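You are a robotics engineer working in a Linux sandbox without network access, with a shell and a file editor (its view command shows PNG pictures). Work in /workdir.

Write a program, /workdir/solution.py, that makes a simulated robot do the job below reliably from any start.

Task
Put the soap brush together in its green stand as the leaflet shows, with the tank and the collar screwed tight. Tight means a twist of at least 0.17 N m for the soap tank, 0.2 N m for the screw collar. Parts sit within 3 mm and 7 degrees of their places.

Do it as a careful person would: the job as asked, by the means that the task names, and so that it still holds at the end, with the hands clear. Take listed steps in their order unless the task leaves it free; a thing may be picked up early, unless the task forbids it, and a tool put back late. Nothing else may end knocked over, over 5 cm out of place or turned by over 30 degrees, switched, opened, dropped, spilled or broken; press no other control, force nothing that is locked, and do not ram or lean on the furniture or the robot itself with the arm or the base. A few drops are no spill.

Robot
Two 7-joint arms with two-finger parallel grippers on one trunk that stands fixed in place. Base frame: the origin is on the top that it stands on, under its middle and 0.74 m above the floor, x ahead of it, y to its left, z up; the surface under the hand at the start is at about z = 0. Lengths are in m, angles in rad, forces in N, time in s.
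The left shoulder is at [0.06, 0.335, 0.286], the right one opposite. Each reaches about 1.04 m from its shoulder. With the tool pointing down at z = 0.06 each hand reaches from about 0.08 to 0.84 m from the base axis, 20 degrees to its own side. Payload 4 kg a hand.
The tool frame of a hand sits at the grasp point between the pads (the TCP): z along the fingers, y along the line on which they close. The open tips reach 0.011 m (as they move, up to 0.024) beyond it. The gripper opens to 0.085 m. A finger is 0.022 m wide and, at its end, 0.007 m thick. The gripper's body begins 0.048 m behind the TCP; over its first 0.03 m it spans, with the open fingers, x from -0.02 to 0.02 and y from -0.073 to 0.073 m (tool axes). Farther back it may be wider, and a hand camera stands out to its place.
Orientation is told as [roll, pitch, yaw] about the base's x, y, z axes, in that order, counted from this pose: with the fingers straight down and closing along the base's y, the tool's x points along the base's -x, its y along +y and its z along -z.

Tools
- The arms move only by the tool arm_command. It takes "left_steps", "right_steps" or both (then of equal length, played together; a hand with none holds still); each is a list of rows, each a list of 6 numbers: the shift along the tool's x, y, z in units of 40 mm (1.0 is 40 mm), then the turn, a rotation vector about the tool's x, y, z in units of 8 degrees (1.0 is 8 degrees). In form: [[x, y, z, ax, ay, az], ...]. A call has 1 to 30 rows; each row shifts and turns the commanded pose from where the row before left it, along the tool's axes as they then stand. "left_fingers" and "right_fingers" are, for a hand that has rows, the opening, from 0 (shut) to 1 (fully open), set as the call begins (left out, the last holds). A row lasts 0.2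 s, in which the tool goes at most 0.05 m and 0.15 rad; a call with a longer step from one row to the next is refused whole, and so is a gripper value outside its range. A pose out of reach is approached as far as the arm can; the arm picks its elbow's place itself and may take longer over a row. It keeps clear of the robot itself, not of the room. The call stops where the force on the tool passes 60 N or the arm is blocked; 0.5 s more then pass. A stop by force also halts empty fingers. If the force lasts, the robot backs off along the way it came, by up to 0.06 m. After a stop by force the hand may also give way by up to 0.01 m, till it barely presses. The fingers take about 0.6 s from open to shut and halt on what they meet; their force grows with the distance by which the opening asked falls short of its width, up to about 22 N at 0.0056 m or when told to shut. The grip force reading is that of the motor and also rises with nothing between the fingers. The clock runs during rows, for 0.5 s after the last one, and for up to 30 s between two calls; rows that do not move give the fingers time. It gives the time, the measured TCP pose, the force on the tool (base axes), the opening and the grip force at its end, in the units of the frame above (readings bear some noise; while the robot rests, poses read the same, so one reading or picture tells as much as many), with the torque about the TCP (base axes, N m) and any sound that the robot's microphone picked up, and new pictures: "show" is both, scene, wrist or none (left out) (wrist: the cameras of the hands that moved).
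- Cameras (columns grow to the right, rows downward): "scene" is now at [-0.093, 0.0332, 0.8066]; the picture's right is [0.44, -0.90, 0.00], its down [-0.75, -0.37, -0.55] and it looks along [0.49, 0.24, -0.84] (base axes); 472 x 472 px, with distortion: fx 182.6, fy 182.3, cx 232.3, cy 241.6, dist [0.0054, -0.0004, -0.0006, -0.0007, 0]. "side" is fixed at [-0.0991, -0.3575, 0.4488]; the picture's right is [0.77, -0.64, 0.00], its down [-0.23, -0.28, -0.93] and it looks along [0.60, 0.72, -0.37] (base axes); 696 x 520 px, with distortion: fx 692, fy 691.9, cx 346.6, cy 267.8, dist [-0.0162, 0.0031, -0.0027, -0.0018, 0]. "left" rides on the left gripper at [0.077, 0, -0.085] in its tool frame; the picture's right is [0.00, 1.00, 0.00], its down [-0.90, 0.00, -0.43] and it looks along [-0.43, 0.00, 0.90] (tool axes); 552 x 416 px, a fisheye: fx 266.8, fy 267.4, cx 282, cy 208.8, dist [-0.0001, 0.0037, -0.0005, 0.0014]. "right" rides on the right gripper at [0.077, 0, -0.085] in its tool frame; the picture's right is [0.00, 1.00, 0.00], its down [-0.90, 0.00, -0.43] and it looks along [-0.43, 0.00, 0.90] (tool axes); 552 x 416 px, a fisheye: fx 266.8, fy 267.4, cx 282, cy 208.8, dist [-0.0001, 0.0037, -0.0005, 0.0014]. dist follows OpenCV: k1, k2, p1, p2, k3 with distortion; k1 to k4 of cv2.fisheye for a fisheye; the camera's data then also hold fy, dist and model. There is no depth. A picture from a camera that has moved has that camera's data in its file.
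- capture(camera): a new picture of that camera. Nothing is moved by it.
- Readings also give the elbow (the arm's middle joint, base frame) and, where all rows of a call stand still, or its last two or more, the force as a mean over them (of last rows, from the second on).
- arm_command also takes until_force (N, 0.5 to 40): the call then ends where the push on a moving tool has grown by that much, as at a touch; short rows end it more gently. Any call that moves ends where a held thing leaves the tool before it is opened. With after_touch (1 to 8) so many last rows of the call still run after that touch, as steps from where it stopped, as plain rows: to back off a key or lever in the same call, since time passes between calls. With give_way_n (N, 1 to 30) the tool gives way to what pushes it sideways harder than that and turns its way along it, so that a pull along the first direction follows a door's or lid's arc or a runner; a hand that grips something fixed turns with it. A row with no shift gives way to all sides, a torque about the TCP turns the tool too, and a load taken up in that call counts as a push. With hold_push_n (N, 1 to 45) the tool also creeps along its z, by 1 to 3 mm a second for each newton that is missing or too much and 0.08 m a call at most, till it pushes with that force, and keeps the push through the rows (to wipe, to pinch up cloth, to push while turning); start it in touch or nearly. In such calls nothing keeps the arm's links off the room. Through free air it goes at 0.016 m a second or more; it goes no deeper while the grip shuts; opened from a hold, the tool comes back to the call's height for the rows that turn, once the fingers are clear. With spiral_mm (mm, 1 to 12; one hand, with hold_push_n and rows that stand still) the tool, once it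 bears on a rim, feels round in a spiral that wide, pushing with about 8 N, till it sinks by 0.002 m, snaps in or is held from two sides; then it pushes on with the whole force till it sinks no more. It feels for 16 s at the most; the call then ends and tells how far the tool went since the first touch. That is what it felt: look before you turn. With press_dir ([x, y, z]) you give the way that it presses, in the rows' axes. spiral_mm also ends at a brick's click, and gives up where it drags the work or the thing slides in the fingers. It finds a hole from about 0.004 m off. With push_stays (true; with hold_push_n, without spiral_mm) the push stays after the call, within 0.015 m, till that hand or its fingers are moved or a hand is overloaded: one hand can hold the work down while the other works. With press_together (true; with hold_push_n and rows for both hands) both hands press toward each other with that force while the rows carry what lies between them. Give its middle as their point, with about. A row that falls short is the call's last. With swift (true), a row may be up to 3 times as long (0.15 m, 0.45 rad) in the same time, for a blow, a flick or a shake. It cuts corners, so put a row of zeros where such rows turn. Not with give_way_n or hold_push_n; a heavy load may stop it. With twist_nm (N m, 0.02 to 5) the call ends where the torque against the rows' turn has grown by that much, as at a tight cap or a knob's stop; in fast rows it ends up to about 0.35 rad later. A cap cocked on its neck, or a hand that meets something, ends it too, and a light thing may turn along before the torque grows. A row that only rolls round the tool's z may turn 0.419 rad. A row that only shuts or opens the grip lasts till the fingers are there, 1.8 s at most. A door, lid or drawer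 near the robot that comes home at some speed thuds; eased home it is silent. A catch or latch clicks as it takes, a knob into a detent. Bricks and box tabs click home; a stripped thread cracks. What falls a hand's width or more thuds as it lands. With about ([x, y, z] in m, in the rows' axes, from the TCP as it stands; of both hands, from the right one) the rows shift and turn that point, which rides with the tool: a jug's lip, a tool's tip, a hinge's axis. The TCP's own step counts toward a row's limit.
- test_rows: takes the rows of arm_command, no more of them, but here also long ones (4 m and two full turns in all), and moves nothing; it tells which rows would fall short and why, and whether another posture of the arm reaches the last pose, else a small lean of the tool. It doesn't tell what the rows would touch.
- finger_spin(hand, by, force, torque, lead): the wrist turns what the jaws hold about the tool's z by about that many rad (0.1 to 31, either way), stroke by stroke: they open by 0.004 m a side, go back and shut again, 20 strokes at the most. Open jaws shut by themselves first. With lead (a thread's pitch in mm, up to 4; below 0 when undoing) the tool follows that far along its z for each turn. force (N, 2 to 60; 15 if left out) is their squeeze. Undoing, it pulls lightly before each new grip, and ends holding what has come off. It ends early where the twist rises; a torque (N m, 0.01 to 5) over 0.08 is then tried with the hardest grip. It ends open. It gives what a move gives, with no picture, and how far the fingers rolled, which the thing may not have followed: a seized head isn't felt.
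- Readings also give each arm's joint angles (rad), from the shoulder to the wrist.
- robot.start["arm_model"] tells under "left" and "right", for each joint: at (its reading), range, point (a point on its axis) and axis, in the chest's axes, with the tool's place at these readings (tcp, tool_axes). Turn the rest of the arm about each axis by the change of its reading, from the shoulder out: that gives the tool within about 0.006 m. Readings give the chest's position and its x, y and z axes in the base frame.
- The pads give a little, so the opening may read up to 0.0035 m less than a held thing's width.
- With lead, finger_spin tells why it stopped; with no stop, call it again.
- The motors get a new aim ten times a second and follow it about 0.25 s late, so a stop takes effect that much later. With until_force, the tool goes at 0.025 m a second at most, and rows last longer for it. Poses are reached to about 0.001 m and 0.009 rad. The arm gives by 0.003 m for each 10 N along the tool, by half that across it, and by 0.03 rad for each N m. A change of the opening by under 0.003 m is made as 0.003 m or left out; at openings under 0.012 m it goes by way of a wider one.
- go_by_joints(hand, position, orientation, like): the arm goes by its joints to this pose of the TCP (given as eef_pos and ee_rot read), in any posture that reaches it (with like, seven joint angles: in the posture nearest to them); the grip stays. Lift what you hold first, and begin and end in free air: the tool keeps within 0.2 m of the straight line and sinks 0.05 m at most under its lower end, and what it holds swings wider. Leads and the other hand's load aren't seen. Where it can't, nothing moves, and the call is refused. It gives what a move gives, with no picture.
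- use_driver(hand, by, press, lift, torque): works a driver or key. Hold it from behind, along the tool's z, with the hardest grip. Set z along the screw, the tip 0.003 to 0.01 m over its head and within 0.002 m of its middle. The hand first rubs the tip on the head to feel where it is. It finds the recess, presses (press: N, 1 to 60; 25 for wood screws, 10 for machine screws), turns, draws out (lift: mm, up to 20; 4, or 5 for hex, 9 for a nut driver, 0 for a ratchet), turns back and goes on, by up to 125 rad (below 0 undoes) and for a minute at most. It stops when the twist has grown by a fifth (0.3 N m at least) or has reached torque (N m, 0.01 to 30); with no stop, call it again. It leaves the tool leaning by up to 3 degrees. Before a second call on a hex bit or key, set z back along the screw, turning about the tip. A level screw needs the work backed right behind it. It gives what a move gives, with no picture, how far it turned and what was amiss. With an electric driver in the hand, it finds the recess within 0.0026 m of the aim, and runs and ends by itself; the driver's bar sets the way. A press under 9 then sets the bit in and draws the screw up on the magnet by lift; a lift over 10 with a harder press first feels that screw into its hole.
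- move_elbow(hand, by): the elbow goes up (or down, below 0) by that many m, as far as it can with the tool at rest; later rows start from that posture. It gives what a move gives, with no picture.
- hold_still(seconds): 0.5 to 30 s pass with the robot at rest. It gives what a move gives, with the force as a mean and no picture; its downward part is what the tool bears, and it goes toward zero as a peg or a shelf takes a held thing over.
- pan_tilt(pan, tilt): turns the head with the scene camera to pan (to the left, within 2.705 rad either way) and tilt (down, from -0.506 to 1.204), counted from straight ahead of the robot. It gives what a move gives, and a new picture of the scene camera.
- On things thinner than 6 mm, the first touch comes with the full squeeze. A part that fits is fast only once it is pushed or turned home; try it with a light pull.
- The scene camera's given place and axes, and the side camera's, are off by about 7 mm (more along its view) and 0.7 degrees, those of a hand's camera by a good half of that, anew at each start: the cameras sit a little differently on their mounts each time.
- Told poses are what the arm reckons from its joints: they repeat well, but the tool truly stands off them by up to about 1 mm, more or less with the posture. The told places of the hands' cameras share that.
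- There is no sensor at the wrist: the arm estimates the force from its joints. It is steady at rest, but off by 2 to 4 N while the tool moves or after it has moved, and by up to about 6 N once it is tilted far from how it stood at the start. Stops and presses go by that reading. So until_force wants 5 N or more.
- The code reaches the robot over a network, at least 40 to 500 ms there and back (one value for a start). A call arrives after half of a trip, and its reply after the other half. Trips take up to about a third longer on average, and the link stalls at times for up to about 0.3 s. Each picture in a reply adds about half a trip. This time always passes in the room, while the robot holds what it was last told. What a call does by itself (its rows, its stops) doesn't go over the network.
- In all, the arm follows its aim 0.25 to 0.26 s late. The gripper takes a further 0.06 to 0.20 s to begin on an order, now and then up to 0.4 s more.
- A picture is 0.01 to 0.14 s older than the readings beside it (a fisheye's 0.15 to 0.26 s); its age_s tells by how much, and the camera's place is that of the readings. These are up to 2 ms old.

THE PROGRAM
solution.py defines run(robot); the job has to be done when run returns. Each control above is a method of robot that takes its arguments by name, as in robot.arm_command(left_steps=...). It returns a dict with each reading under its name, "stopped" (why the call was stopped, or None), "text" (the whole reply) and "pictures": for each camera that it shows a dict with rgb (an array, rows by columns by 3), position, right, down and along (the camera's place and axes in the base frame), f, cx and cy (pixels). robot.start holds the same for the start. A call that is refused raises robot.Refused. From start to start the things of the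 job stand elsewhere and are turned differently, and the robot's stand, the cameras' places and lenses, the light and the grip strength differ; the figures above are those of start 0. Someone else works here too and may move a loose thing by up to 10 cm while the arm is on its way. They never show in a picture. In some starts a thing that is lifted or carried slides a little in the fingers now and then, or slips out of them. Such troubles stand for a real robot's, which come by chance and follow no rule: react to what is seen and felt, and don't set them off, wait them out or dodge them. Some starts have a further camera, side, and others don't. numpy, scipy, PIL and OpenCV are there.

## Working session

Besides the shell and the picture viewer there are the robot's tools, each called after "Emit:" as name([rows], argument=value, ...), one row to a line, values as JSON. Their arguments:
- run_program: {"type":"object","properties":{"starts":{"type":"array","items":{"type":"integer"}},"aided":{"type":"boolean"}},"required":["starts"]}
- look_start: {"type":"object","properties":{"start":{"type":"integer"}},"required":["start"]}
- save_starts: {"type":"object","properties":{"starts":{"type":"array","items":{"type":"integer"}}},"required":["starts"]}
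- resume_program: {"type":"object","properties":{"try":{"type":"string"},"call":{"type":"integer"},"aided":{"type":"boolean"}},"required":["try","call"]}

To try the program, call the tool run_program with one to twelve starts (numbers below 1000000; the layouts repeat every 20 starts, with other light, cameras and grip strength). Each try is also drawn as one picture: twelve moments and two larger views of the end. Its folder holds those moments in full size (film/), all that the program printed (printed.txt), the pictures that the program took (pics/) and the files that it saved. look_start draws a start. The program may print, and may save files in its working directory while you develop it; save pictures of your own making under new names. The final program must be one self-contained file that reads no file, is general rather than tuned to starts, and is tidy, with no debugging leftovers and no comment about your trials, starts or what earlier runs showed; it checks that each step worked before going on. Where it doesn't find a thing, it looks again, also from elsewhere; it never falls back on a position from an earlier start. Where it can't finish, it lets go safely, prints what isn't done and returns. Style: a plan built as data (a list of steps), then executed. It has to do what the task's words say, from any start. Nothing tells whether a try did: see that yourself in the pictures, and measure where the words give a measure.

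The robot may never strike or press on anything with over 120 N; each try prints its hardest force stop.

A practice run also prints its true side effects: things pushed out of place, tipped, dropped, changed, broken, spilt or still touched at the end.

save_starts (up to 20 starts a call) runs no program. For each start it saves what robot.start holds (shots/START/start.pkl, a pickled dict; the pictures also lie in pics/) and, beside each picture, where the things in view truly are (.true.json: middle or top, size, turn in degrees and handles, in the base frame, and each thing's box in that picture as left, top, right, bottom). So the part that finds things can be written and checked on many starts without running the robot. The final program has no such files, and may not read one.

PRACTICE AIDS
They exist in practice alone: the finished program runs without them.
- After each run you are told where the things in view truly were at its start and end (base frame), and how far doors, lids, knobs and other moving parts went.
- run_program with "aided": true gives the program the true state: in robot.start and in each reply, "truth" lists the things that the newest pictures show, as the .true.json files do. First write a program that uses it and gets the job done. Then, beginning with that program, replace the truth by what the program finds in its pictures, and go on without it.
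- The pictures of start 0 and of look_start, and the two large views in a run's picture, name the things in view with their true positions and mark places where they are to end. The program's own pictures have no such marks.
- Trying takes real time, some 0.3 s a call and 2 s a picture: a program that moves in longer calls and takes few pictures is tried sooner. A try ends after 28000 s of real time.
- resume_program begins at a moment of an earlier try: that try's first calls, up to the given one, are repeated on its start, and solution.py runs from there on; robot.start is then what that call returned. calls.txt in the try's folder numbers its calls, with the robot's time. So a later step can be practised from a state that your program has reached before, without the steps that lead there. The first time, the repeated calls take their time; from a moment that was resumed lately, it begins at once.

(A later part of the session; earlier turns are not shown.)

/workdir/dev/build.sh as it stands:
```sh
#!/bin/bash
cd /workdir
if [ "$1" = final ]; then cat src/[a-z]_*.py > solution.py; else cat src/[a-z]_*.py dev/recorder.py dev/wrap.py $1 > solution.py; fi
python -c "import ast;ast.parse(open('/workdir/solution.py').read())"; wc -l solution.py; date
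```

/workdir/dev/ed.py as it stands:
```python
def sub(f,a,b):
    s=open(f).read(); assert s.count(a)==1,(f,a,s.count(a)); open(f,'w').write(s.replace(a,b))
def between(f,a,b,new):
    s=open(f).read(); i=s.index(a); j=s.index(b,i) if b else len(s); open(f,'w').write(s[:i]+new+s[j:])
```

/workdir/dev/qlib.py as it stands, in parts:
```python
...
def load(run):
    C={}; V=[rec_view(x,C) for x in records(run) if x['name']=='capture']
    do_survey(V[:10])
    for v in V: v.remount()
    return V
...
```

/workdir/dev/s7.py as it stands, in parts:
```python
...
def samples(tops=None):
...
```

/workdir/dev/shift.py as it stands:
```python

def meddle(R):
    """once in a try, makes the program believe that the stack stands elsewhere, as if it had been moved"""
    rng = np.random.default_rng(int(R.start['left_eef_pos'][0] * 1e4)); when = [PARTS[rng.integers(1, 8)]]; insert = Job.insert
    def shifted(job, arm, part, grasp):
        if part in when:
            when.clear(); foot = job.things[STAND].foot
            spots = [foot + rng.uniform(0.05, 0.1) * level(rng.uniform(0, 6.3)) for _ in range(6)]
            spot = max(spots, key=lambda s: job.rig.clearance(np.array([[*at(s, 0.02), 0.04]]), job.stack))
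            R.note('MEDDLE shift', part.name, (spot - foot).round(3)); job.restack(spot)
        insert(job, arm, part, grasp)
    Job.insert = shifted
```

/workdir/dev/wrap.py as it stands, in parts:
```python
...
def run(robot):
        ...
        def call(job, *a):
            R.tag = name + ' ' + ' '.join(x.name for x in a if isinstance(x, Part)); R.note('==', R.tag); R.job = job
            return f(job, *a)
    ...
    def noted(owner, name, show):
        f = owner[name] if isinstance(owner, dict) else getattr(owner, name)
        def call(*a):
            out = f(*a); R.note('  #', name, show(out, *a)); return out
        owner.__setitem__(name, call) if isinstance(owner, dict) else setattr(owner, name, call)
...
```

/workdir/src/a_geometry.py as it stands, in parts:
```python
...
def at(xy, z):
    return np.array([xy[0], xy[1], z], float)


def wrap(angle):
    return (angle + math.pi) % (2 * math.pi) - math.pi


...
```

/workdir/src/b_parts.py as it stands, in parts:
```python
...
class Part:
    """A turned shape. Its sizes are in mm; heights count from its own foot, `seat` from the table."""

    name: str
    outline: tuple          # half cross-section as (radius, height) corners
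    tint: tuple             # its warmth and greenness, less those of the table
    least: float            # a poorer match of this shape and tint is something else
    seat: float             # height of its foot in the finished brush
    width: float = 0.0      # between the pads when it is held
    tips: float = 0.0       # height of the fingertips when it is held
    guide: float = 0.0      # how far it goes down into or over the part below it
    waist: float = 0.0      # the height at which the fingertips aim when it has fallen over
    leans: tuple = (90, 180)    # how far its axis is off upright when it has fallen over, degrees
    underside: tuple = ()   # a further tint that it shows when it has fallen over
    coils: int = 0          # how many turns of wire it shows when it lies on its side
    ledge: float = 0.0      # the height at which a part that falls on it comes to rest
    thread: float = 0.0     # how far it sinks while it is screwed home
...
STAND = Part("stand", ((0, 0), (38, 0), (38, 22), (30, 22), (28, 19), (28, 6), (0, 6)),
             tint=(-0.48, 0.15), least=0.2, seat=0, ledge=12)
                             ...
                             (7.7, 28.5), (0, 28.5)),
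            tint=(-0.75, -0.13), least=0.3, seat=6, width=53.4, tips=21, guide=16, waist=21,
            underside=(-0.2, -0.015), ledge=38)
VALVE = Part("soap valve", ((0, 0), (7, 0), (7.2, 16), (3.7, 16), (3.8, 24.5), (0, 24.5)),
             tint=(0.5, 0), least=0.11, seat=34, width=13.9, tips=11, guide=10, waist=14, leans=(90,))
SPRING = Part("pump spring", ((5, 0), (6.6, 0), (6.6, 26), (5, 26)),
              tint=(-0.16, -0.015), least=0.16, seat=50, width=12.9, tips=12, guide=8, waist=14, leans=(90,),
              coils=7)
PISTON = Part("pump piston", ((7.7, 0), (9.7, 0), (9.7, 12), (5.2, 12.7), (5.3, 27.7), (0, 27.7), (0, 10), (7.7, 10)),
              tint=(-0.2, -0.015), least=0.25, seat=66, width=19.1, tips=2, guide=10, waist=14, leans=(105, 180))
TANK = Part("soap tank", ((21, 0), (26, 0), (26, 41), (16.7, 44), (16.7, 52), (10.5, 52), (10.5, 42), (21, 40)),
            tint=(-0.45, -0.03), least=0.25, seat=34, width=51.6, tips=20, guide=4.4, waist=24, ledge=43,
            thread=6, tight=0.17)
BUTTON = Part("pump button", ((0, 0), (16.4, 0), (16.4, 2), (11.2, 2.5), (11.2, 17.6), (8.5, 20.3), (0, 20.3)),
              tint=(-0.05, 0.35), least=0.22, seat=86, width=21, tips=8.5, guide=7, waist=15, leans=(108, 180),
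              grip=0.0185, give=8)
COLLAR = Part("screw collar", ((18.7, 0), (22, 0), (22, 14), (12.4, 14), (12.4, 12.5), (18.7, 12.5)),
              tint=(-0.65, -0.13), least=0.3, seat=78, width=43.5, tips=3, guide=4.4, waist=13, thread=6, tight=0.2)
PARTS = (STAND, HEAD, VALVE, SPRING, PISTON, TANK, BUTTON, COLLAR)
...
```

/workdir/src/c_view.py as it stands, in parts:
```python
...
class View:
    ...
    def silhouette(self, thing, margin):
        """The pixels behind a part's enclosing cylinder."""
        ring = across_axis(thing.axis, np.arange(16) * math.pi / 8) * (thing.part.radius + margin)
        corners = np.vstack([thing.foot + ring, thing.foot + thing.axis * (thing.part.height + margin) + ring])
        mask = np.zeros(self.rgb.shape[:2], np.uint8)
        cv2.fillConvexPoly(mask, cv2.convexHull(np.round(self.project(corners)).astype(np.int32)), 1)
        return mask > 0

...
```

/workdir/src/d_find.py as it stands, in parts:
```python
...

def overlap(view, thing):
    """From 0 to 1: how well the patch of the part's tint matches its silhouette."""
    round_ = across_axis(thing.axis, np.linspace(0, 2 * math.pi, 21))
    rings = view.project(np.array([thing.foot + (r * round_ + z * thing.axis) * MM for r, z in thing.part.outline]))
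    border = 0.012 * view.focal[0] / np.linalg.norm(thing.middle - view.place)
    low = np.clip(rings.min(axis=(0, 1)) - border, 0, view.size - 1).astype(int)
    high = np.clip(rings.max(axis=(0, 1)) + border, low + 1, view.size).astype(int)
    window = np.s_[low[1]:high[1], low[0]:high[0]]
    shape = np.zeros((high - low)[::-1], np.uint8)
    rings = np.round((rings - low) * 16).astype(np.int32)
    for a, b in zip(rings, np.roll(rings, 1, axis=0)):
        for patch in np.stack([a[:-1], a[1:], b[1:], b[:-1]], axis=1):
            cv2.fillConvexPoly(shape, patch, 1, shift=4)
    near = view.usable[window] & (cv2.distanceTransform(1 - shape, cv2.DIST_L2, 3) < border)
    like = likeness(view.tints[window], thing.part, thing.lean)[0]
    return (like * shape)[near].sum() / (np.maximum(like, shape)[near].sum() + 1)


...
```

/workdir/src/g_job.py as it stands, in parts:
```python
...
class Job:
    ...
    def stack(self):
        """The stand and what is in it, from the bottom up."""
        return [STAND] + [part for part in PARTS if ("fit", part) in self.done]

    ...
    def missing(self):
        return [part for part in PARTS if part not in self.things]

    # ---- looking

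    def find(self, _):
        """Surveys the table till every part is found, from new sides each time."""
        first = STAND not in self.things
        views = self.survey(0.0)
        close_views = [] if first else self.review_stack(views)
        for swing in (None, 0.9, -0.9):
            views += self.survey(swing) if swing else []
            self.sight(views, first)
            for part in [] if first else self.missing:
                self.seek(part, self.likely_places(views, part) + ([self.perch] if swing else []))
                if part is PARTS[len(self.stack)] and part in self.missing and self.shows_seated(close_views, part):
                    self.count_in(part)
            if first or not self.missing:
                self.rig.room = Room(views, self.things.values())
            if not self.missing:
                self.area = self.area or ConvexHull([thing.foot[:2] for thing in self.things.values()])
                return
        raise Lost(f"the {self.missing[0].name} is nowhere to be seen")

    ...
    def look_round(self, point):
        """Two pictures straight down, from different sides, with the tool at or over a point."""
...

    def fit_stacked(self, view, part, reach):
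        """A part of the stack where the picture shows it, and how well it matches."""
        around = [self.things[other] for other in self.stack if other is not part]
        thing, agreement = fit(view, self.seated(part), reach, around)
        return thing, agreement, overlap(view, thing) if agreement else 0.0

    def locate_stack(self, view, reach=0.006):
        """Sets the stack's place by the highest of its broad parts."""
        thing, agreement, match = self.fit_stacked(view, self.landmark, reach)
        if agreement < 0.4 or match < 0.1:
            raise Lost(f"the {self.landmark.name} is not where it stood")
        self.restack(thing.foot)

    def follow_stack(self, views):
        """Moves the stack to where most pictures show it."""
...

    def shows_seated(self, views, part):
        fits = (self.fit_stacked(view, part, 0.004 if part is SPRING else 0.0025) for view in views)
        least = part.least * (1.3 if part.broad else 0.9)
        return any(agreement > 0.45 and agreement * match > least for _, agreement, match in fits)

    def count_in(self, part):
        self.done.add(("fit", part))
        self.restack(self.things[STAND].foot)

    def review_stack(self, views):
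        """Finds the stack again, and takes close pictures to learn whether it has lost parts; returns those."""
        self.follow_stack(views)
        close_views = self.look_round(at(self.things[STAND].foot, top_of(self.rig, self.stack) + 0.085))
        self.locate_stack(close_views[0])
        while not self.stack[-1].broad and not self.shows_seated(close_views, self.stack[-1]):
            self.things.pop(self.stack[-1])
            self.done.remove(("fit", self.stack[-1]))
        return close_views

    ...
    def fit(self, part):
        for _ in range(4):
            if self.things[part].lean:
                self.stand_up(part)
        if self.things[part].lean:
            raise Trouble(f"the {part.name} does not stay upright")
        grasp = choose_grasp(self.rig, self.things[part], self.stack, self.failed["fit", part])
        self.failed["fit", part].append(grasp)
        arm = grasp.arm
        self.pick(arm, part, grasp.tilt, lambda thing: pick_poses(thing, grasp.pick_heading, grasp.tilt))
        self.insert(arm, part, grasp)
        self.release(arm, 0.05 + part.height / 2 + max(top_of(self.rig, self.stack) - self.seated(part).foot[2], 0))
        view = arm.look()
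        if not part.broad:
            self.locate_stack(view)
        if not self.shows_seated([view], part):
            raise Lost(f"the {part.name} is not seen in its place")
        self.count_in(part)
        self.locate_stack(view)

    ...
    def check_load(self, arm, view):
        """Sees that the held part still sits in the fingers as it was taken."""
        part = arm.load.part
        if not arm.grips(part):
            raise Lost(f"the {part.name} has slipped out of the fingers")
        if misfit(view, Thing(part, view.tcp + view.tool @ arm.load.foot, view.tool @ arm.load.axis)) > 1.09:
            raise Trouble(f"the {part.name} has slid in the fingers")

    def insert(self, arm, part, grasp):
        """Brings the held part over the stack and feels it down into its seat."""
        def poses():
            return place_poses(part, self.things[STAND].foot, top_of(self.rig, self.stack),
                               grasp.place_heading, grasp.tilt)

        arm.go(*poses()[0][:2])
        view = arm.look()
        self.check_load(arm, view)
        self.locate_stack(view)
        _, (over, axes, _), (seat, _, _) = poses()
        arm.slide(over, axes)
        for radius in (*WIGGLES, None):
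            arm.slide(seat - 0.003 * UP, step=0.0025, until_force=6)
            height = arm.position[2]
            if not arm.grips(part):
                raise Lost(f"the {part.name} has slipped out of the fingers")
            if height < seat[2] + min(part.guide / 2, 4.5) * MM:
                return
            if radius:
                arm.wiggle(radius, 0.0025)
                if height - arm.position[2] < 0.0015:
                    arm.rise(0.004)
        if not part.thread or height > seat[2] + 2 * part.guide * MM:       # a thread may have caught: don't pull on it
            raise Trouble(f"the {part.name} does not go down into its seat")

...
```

View /tmp/a.png

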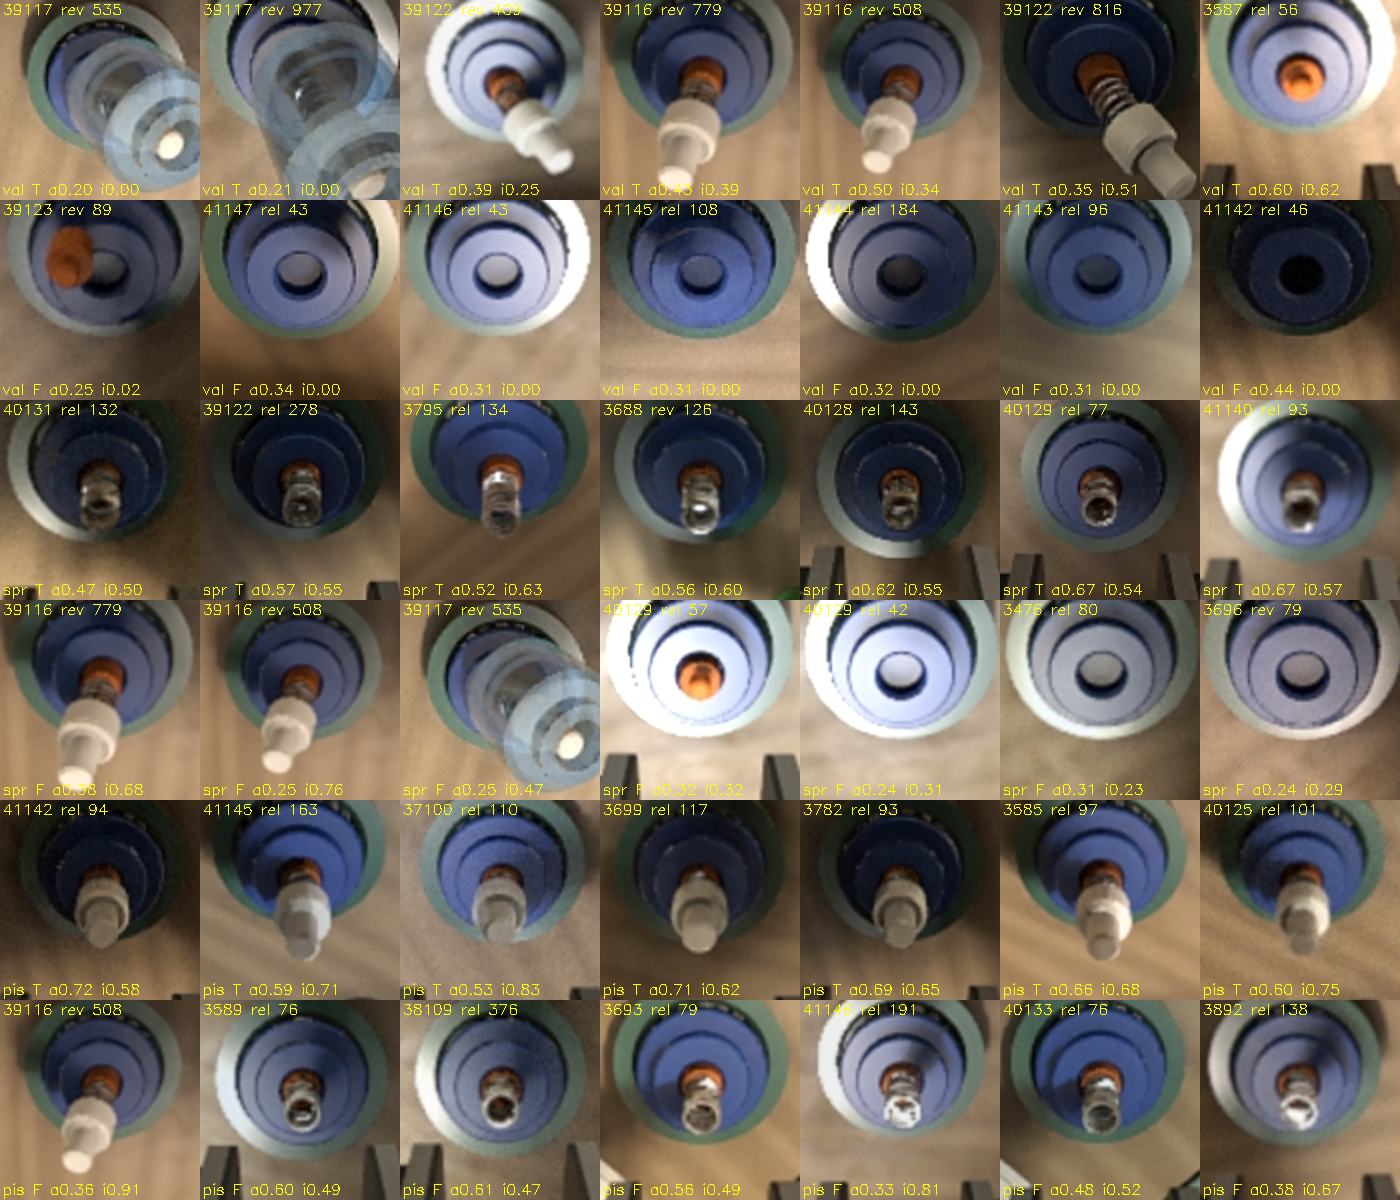

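```bash
cd /workdir && python - <<'E'
exec(open('dev/ed.py').read())
f='src/d_find.py'
sub(f,'''def overlap(view, thing):
    """From 0 to 1: how well the patch of the part's tint matches its silhouette."""''','''def overlap(view, thing, margin=0.012):
    """From 0 to 1: how well the part's tint fills its silhouette and keeps out of a margin round it."""''')
sub(f,"border = 0.012 * view.focal[0]","border = margin * view.focal[0]")
sub(f,"cv2.DIST_L2, 3) < border)","cv2.DIST_L2, 3) <= border)")
E
cat > /tmp/f.py <<'E'
exec(open('/workdir/dev/s7.py').read())
out=[]
for v,job in samples():
    st=job.stack
    for p,true in [(st[-1],True)]+[(p,False) for p in PARTS[len(st):][:2]]:
        if p is STAND: continue
        th,a,m=job.fit_stacked(v,p,0.004 if p is SPRING else 0.0025)
        out.append(dict(run=v.d['run'],n=v.d['n'],tag=v.d['tag'][:3],part=p.name,true=true,top=st[-1].name,a=a,m=[overlap(v,th,x) for x in (0,0.002,0.005,0.012)]))
pickle.dump(out,open('/tmp/f2.pkl','wb'))
E
time python /tmp/f.py
cat > /tmp/g.py <<'E'
import pickle,numpy as np
D=[d for d in pickle.load(open('/tmp/f2.pkl','rb')) if d['run'] not in ('039_start116','039_start117','039_start122')]
for name in ['bristle head','soap valve','pump spring','pump piston','soap tank','pump button','screw collar']:
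    T=[d for d in D if d['part']==name and d['true']]; F=[d for d in D if d['part']==name and not d['true']]
    print(name,len(T),len(F))
    for k,f in [('a',lambda d:d['a'])]+[(i,lambda d,i=i:d['a']*d['m'][i]) for i in range(4)]:
        print('  ',k,'T',np.round(sorted(map(f,T))[:7],2),'F',np.round(sorted(map(f,F))[::-1][:7],2))
E
python /tmp/g.py
```

```text
bristle head 91 34
   a T [0.55 0.57 0.58 0.58 0.59 0.6  0.6 ] F [0.59 0.59 0.58 0.54 0.54 0.53 0.53]
   0 T [0.51 0.52 0.54 0.54 0.55 0.56 0.56] F [0.28 0.27 0.27 0.25 0.24 0.24 0.24]
   1 T [0.49 0.5  0.53 0.53 0.54 0.54 0.55] F [0.27 0.26 0.26 0.24 0.23 0.23 0.23]
   2 T [0.47 0.49 0.52 0.53 0.53 0.54 0.55] F [0.25 0.25 0.25 0.23 0.22 0.22 0.22]
   3 T [0.46 0.48 0.5  0.53 0.53 0.54 0.55] F [0.25 0.24 0.24 0.21 0.21 0.21 0.2 ]
soap valve 80 125
   a T [0.6  0.6  0.61 0.62 0.62 0.63 0.63] F [0.56 0.53 0.52 0.48 0.48 0.47 0.46]
   0 T [0.39 0.4  0.42 0.42 0.42 0.43 0.43] F [ 0.01  0.    0.    0.   -0.    0.    0.  ]
   1 T [0.37 0.39 0.39 0.4  0.41 0.41 0.41] F [ 0.01  0.    0.    0.   -0.    0.    0.  ]
   2 T [0.37 0.39 0.39 0.4  0.41 0.41 0.41] F [ 0.  0.  0.  0. -0.  0.  0.]
   3 T [0.37 0.39 0.39 0.4  0.41 0.41 0.41] F [ 0.  0.  0.  0. -0.  0.  0.]
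pump spring 79 171
   a T [0.47 0.52 0.55 0.56 0.56 0.57 0.57] F [0.73 0.69 0.67 0.51 0.43 0.36 0.36]
   0 T [0.24 0.33 0.34 0.35 0.36 0.37 0.39] F [0.1  0.08 0.07 0.07 0.06 0.05 0.04]
   1 T [0.22 0.3  0.31 0.34 0.35 0.36 0.37] F [0.09 0.07 0.06 0.06 0.05 0.05 0.04]
   2 T [0.19 0.27 0.28 0.32 0.32 0.33 0.34] F [0.06 0.05 0.05 0.05 0.04 0.04 0.03]
   3 T [0.15 0.2  0.21 0.21 0.22 0.23 0.25] F [0.04 0.04 0.03 0.03 0.03 0.03 0.02]
pump piston 95 159
   a T [0.53 0.56 0.57 0.58 0.59 0.6  0.6 ] F [0.64 0.63 0.61 0.6  0.56 0.55 0.52]
   0 T [0.42 0.42 0.43 0.44 0.44 0.45 0.45] F [0.3  0.29 0.28 0.27 0.26 0.25 0.25]
   1 T [0.38 0.38 0.38 0.39 0.4  0.4  0.42] F [0.27 0.27 0.27 0.25 0.24 0.23 0.23]
   2 T [0.29 0.34 0.35 0.35 0.35 0.36 0.36] F [0.25 0.24 0.24 0.23 0.23 0.23 0.22]
   3 T [0.17 0.2  0.22 0.25 0.27 0.27 0.28] F [0.22 0.21 0.21 0.2  0.2  0.18 0.18]
soap tank 81 174
   a T [0.59 0.6  0.6  0.62 0.62 0.62 0.62] F [0.51 0.44 0.43 0.42 0.4  0.4  0.39]
   0 T [0.58 0.59 0.59 0.6  0.61 0.62 0.62] F [0.41 0.38 0.36 0.34 0.33 0.31 0.3 ]
   1 T [0.53 0.54 0.54 0.54 0.55 0.56 0.56] F [0.38 0.35 0.33 0.32 0.3  0.28 0.28]
   2 T [0.47 0.47 0.48 0.48 0.49 0.49 0.5 ] F [0.35 0.32 0.3  0.29 0.28 0.26 0.26]
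   3 T [0.37 0.39 0.41 0.41 0.41 0.42 0.42] F [0.34 0.31 0.29 0.28 0.27 0.25 0.25]
pump button 73 176
   a T [0.64 0.65 0.66 0.66 0.68 0.68 0.69] F [0.49 0.49 0.47 0.47 0.46 0.45 0.45]
   0 T [0.56 0.58 0.59 0.6  0.6  0.6  0.61] F [0. 0. 0. 0. 0. 0. 0.]
   1 T [0.55 0.56 0.58 0.59 0.59 0.59 0.6 ] F [0. 0. 0. 0. 0. 0. 0.]
   2 T [0.55 0.56 0.58 0.59 0.59 0.59 0.6 ] F [0. 0. 0. 0. 0. 0. 0.]
   3 T [0.55 0.56 0.58 0.59 0.59 0.59 0.6 ] F [0. 0. 0. 0. 0. 0. 0.]
screw collar 65 154
   a T [0.79 0.8  0.81 0.82 0.82 0.83 0.84] F [0.7  0.7  0.69 0.68 0.68 0.68 0.67]
   0 T [0.68 0.69 0.7  0.71 0.71 0.71 0.72] F [0.67 0.66 0.66 0.66 0.65 0.64 0.64]
   1 T [0.61 0.62 0.62 0.63 0.64 0.64 0.65] F [0.57 0.54 0.54 0.54 0.53 0.53 0.52]
   2 T [0.53 0.54 0.55 0.55 0.56 0.56 0.57] F [0.5  0.47 0.46 0.46 0.46 0.46 0.45]
   3 T [0.45 0.5  0.5  0.5  0.5  0.51 0.51] F [0.44 0.42 0.42 0.41 0.41 0.41 0.41]
real	0m29.762s
user	0m29.598s
sys	0m0.332s
```

```bash
cd /workdir && cat > /tmp/g2.py <<'E'
import pickle,numpy as np
D=[d for d in pickle.load(open('/tmp/f2.pkl','rb')) if d['run'] not in ('039_start116','039_start117','039_start122')]
N=['stand','bristle head','soap valve','pump spring','pump piston','soap tank','pump button','screw collar']
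for name in N[1:]:
    T=[d for d in D if d['part']==name and d['true']]; F=[d for d in D if d['part']==name and not d['true'] and N.index(d['top'])==N.index(name)-1]
    f=lambda d:d['a']*d['m'][0]
    print(name,'T',np.round(sorted(map(f,T))[:5],2),'F',np.round(sorted(map(f,F))[::-1][:5],2), 'aF',np.round(sorted([d['a'] for d in F])[::-1][:3],2))
E
python /tmp/g2.py; cat dev/mock.py | head -80
```

```text
bristle head T [0.51 0.52 0.54 0.54 0.55] F [0.28 0.27 0.27 0.25 0.24] aF [0.59 0.59 0.58]
soap valve T [0.39 0.4  0.42 0.42 0.42] F [0.01 0.   0.   0.   0.  ] aF [0.56 0.53 0.52]
pump spring T [0.24 0.33 0.34 0.35 0.36] F [0.1  0.06 0.03 0.03 0.02] aF [0.73 0.69 0.67]
pump piston T [0.42 0.42 0.43 0.44 0.44] F [0.3  0.29 0.28 0.27 0.26] aF [0.64 0.63 0.61]
soap tank T [0.58 0.59 0.59 0.6  0.61] F [0.41 0.38 0.36 0.3  0.26] aF [0.51 0.44 0.43]
pump button T [0.56 0.58 0.59 0.6  0.6 ] F [0. 0. 0. 0. 0.] aF [0.49 0.49 0.47]
screw collar T [0.68 0.69 0.7  0.71 0.71] F [0.37 0.37 0.36 0.35 0.35] aF [0.7  0.68 0.66]
exec(open('/workdir/dev/lib.py').read())
class Mock:
    class Refused(Exception): pass
    def __init__(s, layout):
        s.start = pickle.load(open(f'/workdir/shots/{layout}/start.pkl','rb'))
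        s.K = {h: Kinematics(s.start, h) for h in HANDS}; s.q = {h: np.array(s.start[h+'_joint angles']) for h in HANDS}
        s.w = {h: 0.085 for h in HANDS}; s.cmd = {h: s.K[h].forward(s.q[h])[:2] for h in HANDS}; s.t = 0; s.grab = 0; s.calls = 0; s.pics = 0
    def reply(s):
        o = {'stopped': None, 'time_s': s.t}; s.t += 0.3; s.calls += 1
        for h in HANDS:
            p, R = s.K[h].forward(s.q[h])[:2]
            o.update({h+'_eef_pos': p, h+'_ee_rot': angles_from_axes(R), h+'_joint angles': s.q[h], h+'_width': s.w[h], h+'_finger_force': 20.0, h+'_torque': np.zeros(3), h+'_wrist_force': np.zeros(3)})
        return o
    def go_by_joints(s, hand, position, orientation, like):
        o = [h for h in HANDS if h != hand][0]; sp = lambda h, q: link_spheres(s.K[h].forward(q)[2], s.K[h].forward(q)[0])
        g = min(gap_between(sp(hand, q), sp(o, s.q[o])) for q in np.linspace(s.q[hand], like, 6))
        if g < 0.005: print('close arms', hand, round(g, 3))
        d = np.abs(np.array(like) - s.q[hand]); s.t += 1.4 + 2.2 * d.max()
        s.q[hand] = np.array(like); s.cmd[hand] = s.K[hand].forward(s.q[hand])[:2]; return s.reply()
    def arm_command(s, **k):
        h = 'left' if 'left_steps' in k else 'right'; p, R = s.cmd[h]
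        if h + '_fingers' in k:
            w = k[h + '_fingers'] * 0.085; s.t += 0.6
            s.w[h] = (HEAD if R[2, 2] > -0.5 and s.grab.thread else s.grab).width * MM if w < 0.019 else w
        for r in np.array(k[h + '_steps']):
            assert np.linalg.norm(r[:3]) * 0.04 <= 0.05 and np.linalg.norm(r[3:]) * ROW_TURN <= 0.15, r
            p = p + R @ r[:3] * 0.04; R = R @ Rotation.from_rotvec(r[3:] * ROW_TURN).as_matrix()
            s.t += max(0.2, np.linalg.norm(r[:3]) * 0.04 / 0.025 if 'until_force' in k else 0)
            q = s.K[h].refine(p, R, s.q[h])
            if q is not None and s.K[h].margin(q) > 0: s.q[h] = q
        s.t += 0.5; s.cmd[h] = p, R; return s.reply()
    def hold_still(s, seconds): s.t += seconds; return s.reply()
def mock_run(layout, rooms, edit=None, verbose=True):
    global choose_grasp, choose_hold
    M = Mock(layout); heights, field, feet = rooms[layout]; notes = []
    def look(arm): M.pics += 1; M.t += 0.5
    def find(job, _):
        job.survey(0.0); job.rig.room = Room.__new__(Room); job.rig.room.field = field.astype(np.float32)
        job.things.update({p: standing(p, f) for p, f in zip(PARTS, feet) if p not in job.stack[1:]})
        job.area = ConvexHull(np.array(feet)[:, :2])
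        if edit: edit(job)
    Arm.look = look; Job.find = find; Job.locate_stack = lambda *a: None; Job.check_loose = lambda *a: None; Job.check_load = lambda *a: None
    Job.shows_seated = lambda *a: True; Job.feels = lambda job, *a: job.turned[M.grab] > 12.4
    g0, h0, r0 = choose_grasp, choose_hold, Arm.route
    def g(rig, thing, *a): M.grab = thing.part; x = g0(rig, thing, *a); notes.append('%s%s%.0f' % (x.arm.hand[0], '' if not x.tilt else '(%.2f)' % x.tilt, x.merit * 1000)); return x
    def h(rig, part, *a): x = h0(rig, part, *a); notes.append('HOLD-%s%.0f/q3=%.1f,q5=%.1f,s%.1f' % (x.holder.hand[0], x.merit * 1000, x.holder_posture[2], x.holder_posture[4], x.stroke)); return x
    def r(arm, goal):
        st = r0(arm, goal)
        if len(st) > 5: notes.append('hops%d' % len(st))
        return st
    choose_grasp, choose_hold, Arm.route = g, h, r
    t0 = time.time()
    try: run(M)
    finally: choose_grasp, choose_hold, Arm.route = g0, h0, r0
    print(layout, 't=%.0f' % M.t, 'calls', M.calls, 'pics', M.pics, 'cpu %.0f' % (time.time() - t0), *notes)
if __name__ == '__main__':
    rooms = pickle.load(open(sys.argv[1], 'rb'))
    for l in map(int, sys.argv[2:]): mock_run(l, rooms)
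```

```bash
cd /workdir && cat > /tmp/e.py <<'E'
import re,glob,collections,numpy as np
D=collections.defaultdict(list)
for f in sorted(glob.glob('/workdir/runs/03[4-8]*/log.txt')+glob.glob('/workdir/runs/04*/log.txt')):
    L=open(f).read().split('\n')
    for i,l in enumerate(L):
        if ' PIC ' in l:
            tag=' '.join(l.split(' wall')[0].split()[3:])
            if tag.startswith('find') : continue
            for m in L[i+1:i+4]:
                x=re.match(r'  # fit_stacked (stand|bristle head|soap tank|screw collar) \[(.*)\] (\S+) (\S+)',m)
                if not m.startswith('  #'): break
                if x:
                    e=np.array(x[2].split(),float); D[x[1],tag].append((np.hypot(*e[:2]),float(x[3]),float(x[4]),f.split('/')[-2],l.split()[0])); break
for k,v in sorted(D.items()):
    v=[x for x in v if x[0]<30]
    if v: print(k,len(v),np.round(np.percentile([x[0] for x in v],[50,90]),1),*['%.1f(%.2f %s %s)'%(x[0],x[1],x[3],x[4]) for x in sorted(v)[::-1][:3]])
E
python /tmp/e.py
```

```text
('bristle head', 'insert pump piston') 67 [0.8 1.6] 2.4(0.83 037_start105 220) 2.3(0.76 038_start115 174) 2.1(0.83 038_start103 92)
('bristle head', 'insert pump spring') 67 [0.7 1.5] 2.3(0.81 038_start115 157) 1.8(0.80 040_start127 68) 1.8(0.91 037_start100 85)
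('bristle head', 'insert soap tank') 65 [0.9 1.6] 2.5(0.79 037_start105 235) 2.5(0.77 036_start96 141) 2.0(0.82 041_start140 124)
('bristle head', 'insert soap valve') 67 [0.7 1.3] 2.4(0.85 038_start115 140) 1.8(0.78 040_start127 53) 1.6(0.85 038_start109 349)
('bristle head', 'release') 268 [0.8 1.8] 5.7(0.46 036_start97 98) 4.9(0.52 041_start136 145) 4.9(0.71 040_start129 57)
('bristle head', 'review_stack') 39 [0.7 1.7] 3.6(0.68 041_start142 153) 1.9(0.79 038_start115 98) 1.9(0.70 041_start138 158)
('screw collar', 'release') 62 [0.7 1.6] 2.1(0.93 036_start96 246) 1.9(0.93 036_start57 248) 1.8(0.87 041_start141 445)
('screw collar', 'screw screw collar') 122 [0.7 1.2] 2.6(0.90 036_start96 262) 2.1(0.94 038_start110 207) 1.9(0.94 041_start142 478)
('screw collar', 'tighten screw collar') 57 [0.7 1.4] 2.1(0.90 036_start97 300) 2.0(0.90 040_start132 324) 1.9(0.93 041_start142 559)
('soap tank', 'insert pump button') 66 [0.7 1.5] 2.4(0.77 041_start137 260) 1.9(0.70 035_start90 187) 1.7(0.73 036_start99 213)
('soap tank', 'insert screw collar') 62 [0.7 1.4] 2.1(0.87 040_start129 214) 2.0(0.87 035_start90 208) 1.9(0.94 037_start92 288)
('soap tank', 'release') 126 [0.7 1.4] 2.1(0.70 038_start110 108) 2.0(0.69 036_start57 145) 1.8(0.71 034_start76 620)
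('soap tank', 'review_stack') 13 [0.7 1.1] 1.1(0.70 041_start142 321) 1.1(0.69 041_start142 383) 0.9(0.85 036_start98 243)
('soap tank', 'screw soap tank') 142 [0.7 1.1] 2.5(0.70 041_start142 189) 2.0(0.66 035_start90 117) 1.8(0.64 038_start110 112)
('soap tank', 'tighten soap tank') 64 [0.7 1.6] 2.6(0.74 041_start142 269) 2.2(0.78 036_start93 173) 2.0(0.74 040_start135 178)
('stand', 'insert bristle head') 67 [0.7 1.4] 1.9(0.64 040_start129 37) 1.8(0.64 038_start111 42) 1.8(0.70 038_start109 253)
('stand', 'review_stack') 22 [0.8 1.3] 1.6(0.87 038_start109 82) 1.5(0.87 038_start109 198) 1.3(0.87 038_start109 156)
```

```bash
cd /workdir && cp -r src /tmp/src_bak_041 && python - <<'E'
exec(open('dev/ed.py').read())
f='src/b_parts.py'
sub(f,'''    width: float = 0.0      # between''','''    least_seated: float = 0.0   # with a poorer match at that height it is not in its seat
    width: float = 0.0      # between''')
sub(f,"least=0.3, seat=6, width=53.4, tips=21, guide=16, waist=21,","least=0.3, seat=6, least_seated=0.39, width=53.4, tips=21, guide=16, waist=21,")
sub(f,"least=0.11, seat=34, width=13.9, tips=11, guide=10, waist=14, leans=(90,))","least=0.11, seat=34, least_seated=0.15, width=13.9, tips=11, guide=10, waist=14,\n             leans=(90,))")
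sub(f,"""least=0.16, seat=50, width=12.9, tips=12, guide=8, waist=14, leans=(90,),
              coils=7)""","""least=0.16, seat=50, least_seated=0.16, width=12.9, tips=12, guide=8, waist=14,
              leans=(90,), coils=7)""")
sub(f,"least=0.25, seat=66, width=19.1, tips=2, guide=10, waist=14, leans=(105, 180))","least=0.25, seat=66, least_seated=0.34, width=19.1, tips=2, guide=10, waist=14,\n              leans=(105, 180))")
sub(f,"""least=0.25, seat=34, width=51.6, tips=20, guide=4.4, waist=24, ledge=43,
            thread=6""","""least=0.25, seat=34, least_seated=0.48, width=51.6, tips=20, guide=4.4, waist=24,
            ledge=43, thread=6""")
sub(f,"""least=0.22, seat=86, width=21, tips=8.5, guide=7, waist=15, leans=(108, 180),
              grip""","""least=0.22, seat=86, least_seated=0.25, width=21, tips=8.5, guide=7, waist=15,
              leans=(108, 180), grip""")
sub(f,"least=0.3, seat=78, width=43.5, tips=3, guide=4.4, waist=13, thread=6, tight=0.2)","least=0.3, seat=78, least_seated=0.52, width=43.5, tips=3, guide=4.4, waist=13,\n              thread=6, tight=0.2)")
f='src/g_job.py'
sub(f,'''        return [part for part in PARTS if part not in self.things]
''','''        return [part for part in PARTS if part not in self.things]

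    @property
    def stray(self):
        """The next part if it is missing, for it may sit on the stack uncounted."""
        return [part for part in PARTS[len(self.stack):][:1] if part in self.missing]
''')
sub(f,"if part is PARTS[len(self.stack)] and part in self.missing and self.shows_seated(close_views, part):","if part in self.stray and self.shows_seated(close_views, part):")
sub(f,'''    def fit_stacked(self, view, part, reach):''','''    def fit_stacked(self, view, part, reach, margin=0.012):''')
sub(f,"return thing, agreement, overlap(view, thing) if agreement else 0.0","return thing, agreement, overlap(view, thing, margin) if agreement else 0.0")
between(f,"    def shows_seated(self, views, part):","    def count_in",'''    def shows_seated(self, views, part):
        fits = (self.fit_stacked(view, part, 0.004 if part is SPRING else 0.0025, margin=0) for view in views)
        return any(agreement > 0.4 and agreement * match > part.least_seated for _, agreement, match in fits)

''')
sub(f,'''        while not self.stack[-1].broad and not self.shows_seated(close_views, self.stack[-1]):
            self.things.pop(self.stack[-1])
            self.done.remove(("fit", self.stack[-1]))
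''','''        while not (top := self.stack[-1]).broad:
            if any(self.shows_seated(close_views, part) for part in (top, *self.stray)):
                break
            del self.things[top]
            self.done.remove(("fit", top))
''')
sub(f,'''        if not part.broad:
            self.locate_stack(view)
''','''        if not part.broad:
            self.locate_stack(view, 0.003)
''')
sub(f,'''        self.count_in(part)
        self.locate_stack(view)
''','''        self.count_in(part)
        self.locate_stack(view, 0.003)
''')
sub(f,'''        self.check_load(arm, view)
        self.locate_stack(view)
''','''        self.check_load(arm, view)
        try:
            self.locate_stack(view)
        except Lost:        # the part can't be carried off safely till the stack is found
            self.follow_stack(self.look_round(at(self.things[STAND].foot, 0.28)))
            raise
''')
E
sed -i 's/def call(\*a):\n            out/XX/' dev/wrap.py; python - <<'E'
s=open('/workdir/dev/wrap.py').read()
s=s.replace("""        def call(*a):
            out = f(*a); R.note""","""        def call(*a, **k):
            out = f(*a, **k); R.note""")
open('/workdir/dev/wrap.py','w').write(s)
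E
sed -n '/def shows_seated/,/def check_loose/p' src/g_job.py; python dev/mock.py dev/rooms.pkl 0 2 11
```

```text
    def shows_seated(self, views, part):
        fits = (self.fit_stacked(view, part, 0.004 if part is SPRING else 0.0025, margin=0) for view in views)
        return any(agreement > 0.4 and agreement * match > part.least_seated for _, agreement, match in fits)

    def count_in(self, part):
        self.done.add(("fit", part))
        self.restack(self.things[STAND].foot)

    def review_stack(self, views):
        """Finds the stack again, and takes close pictures to learn whether it has lost parts; returns those."""
        self.follow_stack(views)
        close_views = self.look_round(at(self.things[STAND].foot, top_of(self.rig, self.stack) + 0.085))
        self.locate_stack(close_views[0])
        while not (top := self.stack[-1]).broad:
            if any(self.shows_seated(close_views, part) for part in (top, *self.stray)):
                break
            del self.things[top]
            self.done.remove(("fit", top))
        return close_views

    def check_loose(self, view, target=None):
The brush is put together and screwed tight.
0 t=644 calls 254 pics 44 cpu 4 r(0.20)11 l15 r(0.20)12 l14 l17 HOLD-r44/q3=0.0,q5=0.1,s1.1 hops6 l15 hops6 l17 HOLD-r47/q3=0.0,q5=0.1,s1.1
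The brush is put together and screwed tight.
2 t=692 calls 289 pics 44 cpu 9 r15 r18 r17 r18 r18 HOLD-l29/q3=0.0,q5=2.6,s0.6 hops6 r16 hops7 r17 HOLD-l29/q3=0.0,q5=2.6,s0.6 hops6 hops6
The brush is put together and screwed tight.
11 t=733 calls 294 pics 44 cpu 9 r15 r17 r16 r17 r17 HOLD-l12/q3=0.0,q5=2.7,s0.6 hops9 r15 hops7 r17 HOLD-l10/q3=0.0,q5=2.7,s0.6 hops11 hops6
```

```bash
cd /workdir && dev/build.sh dev/shift.py
```

```text
1810 solution.py
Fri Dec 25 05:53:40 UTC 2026
```

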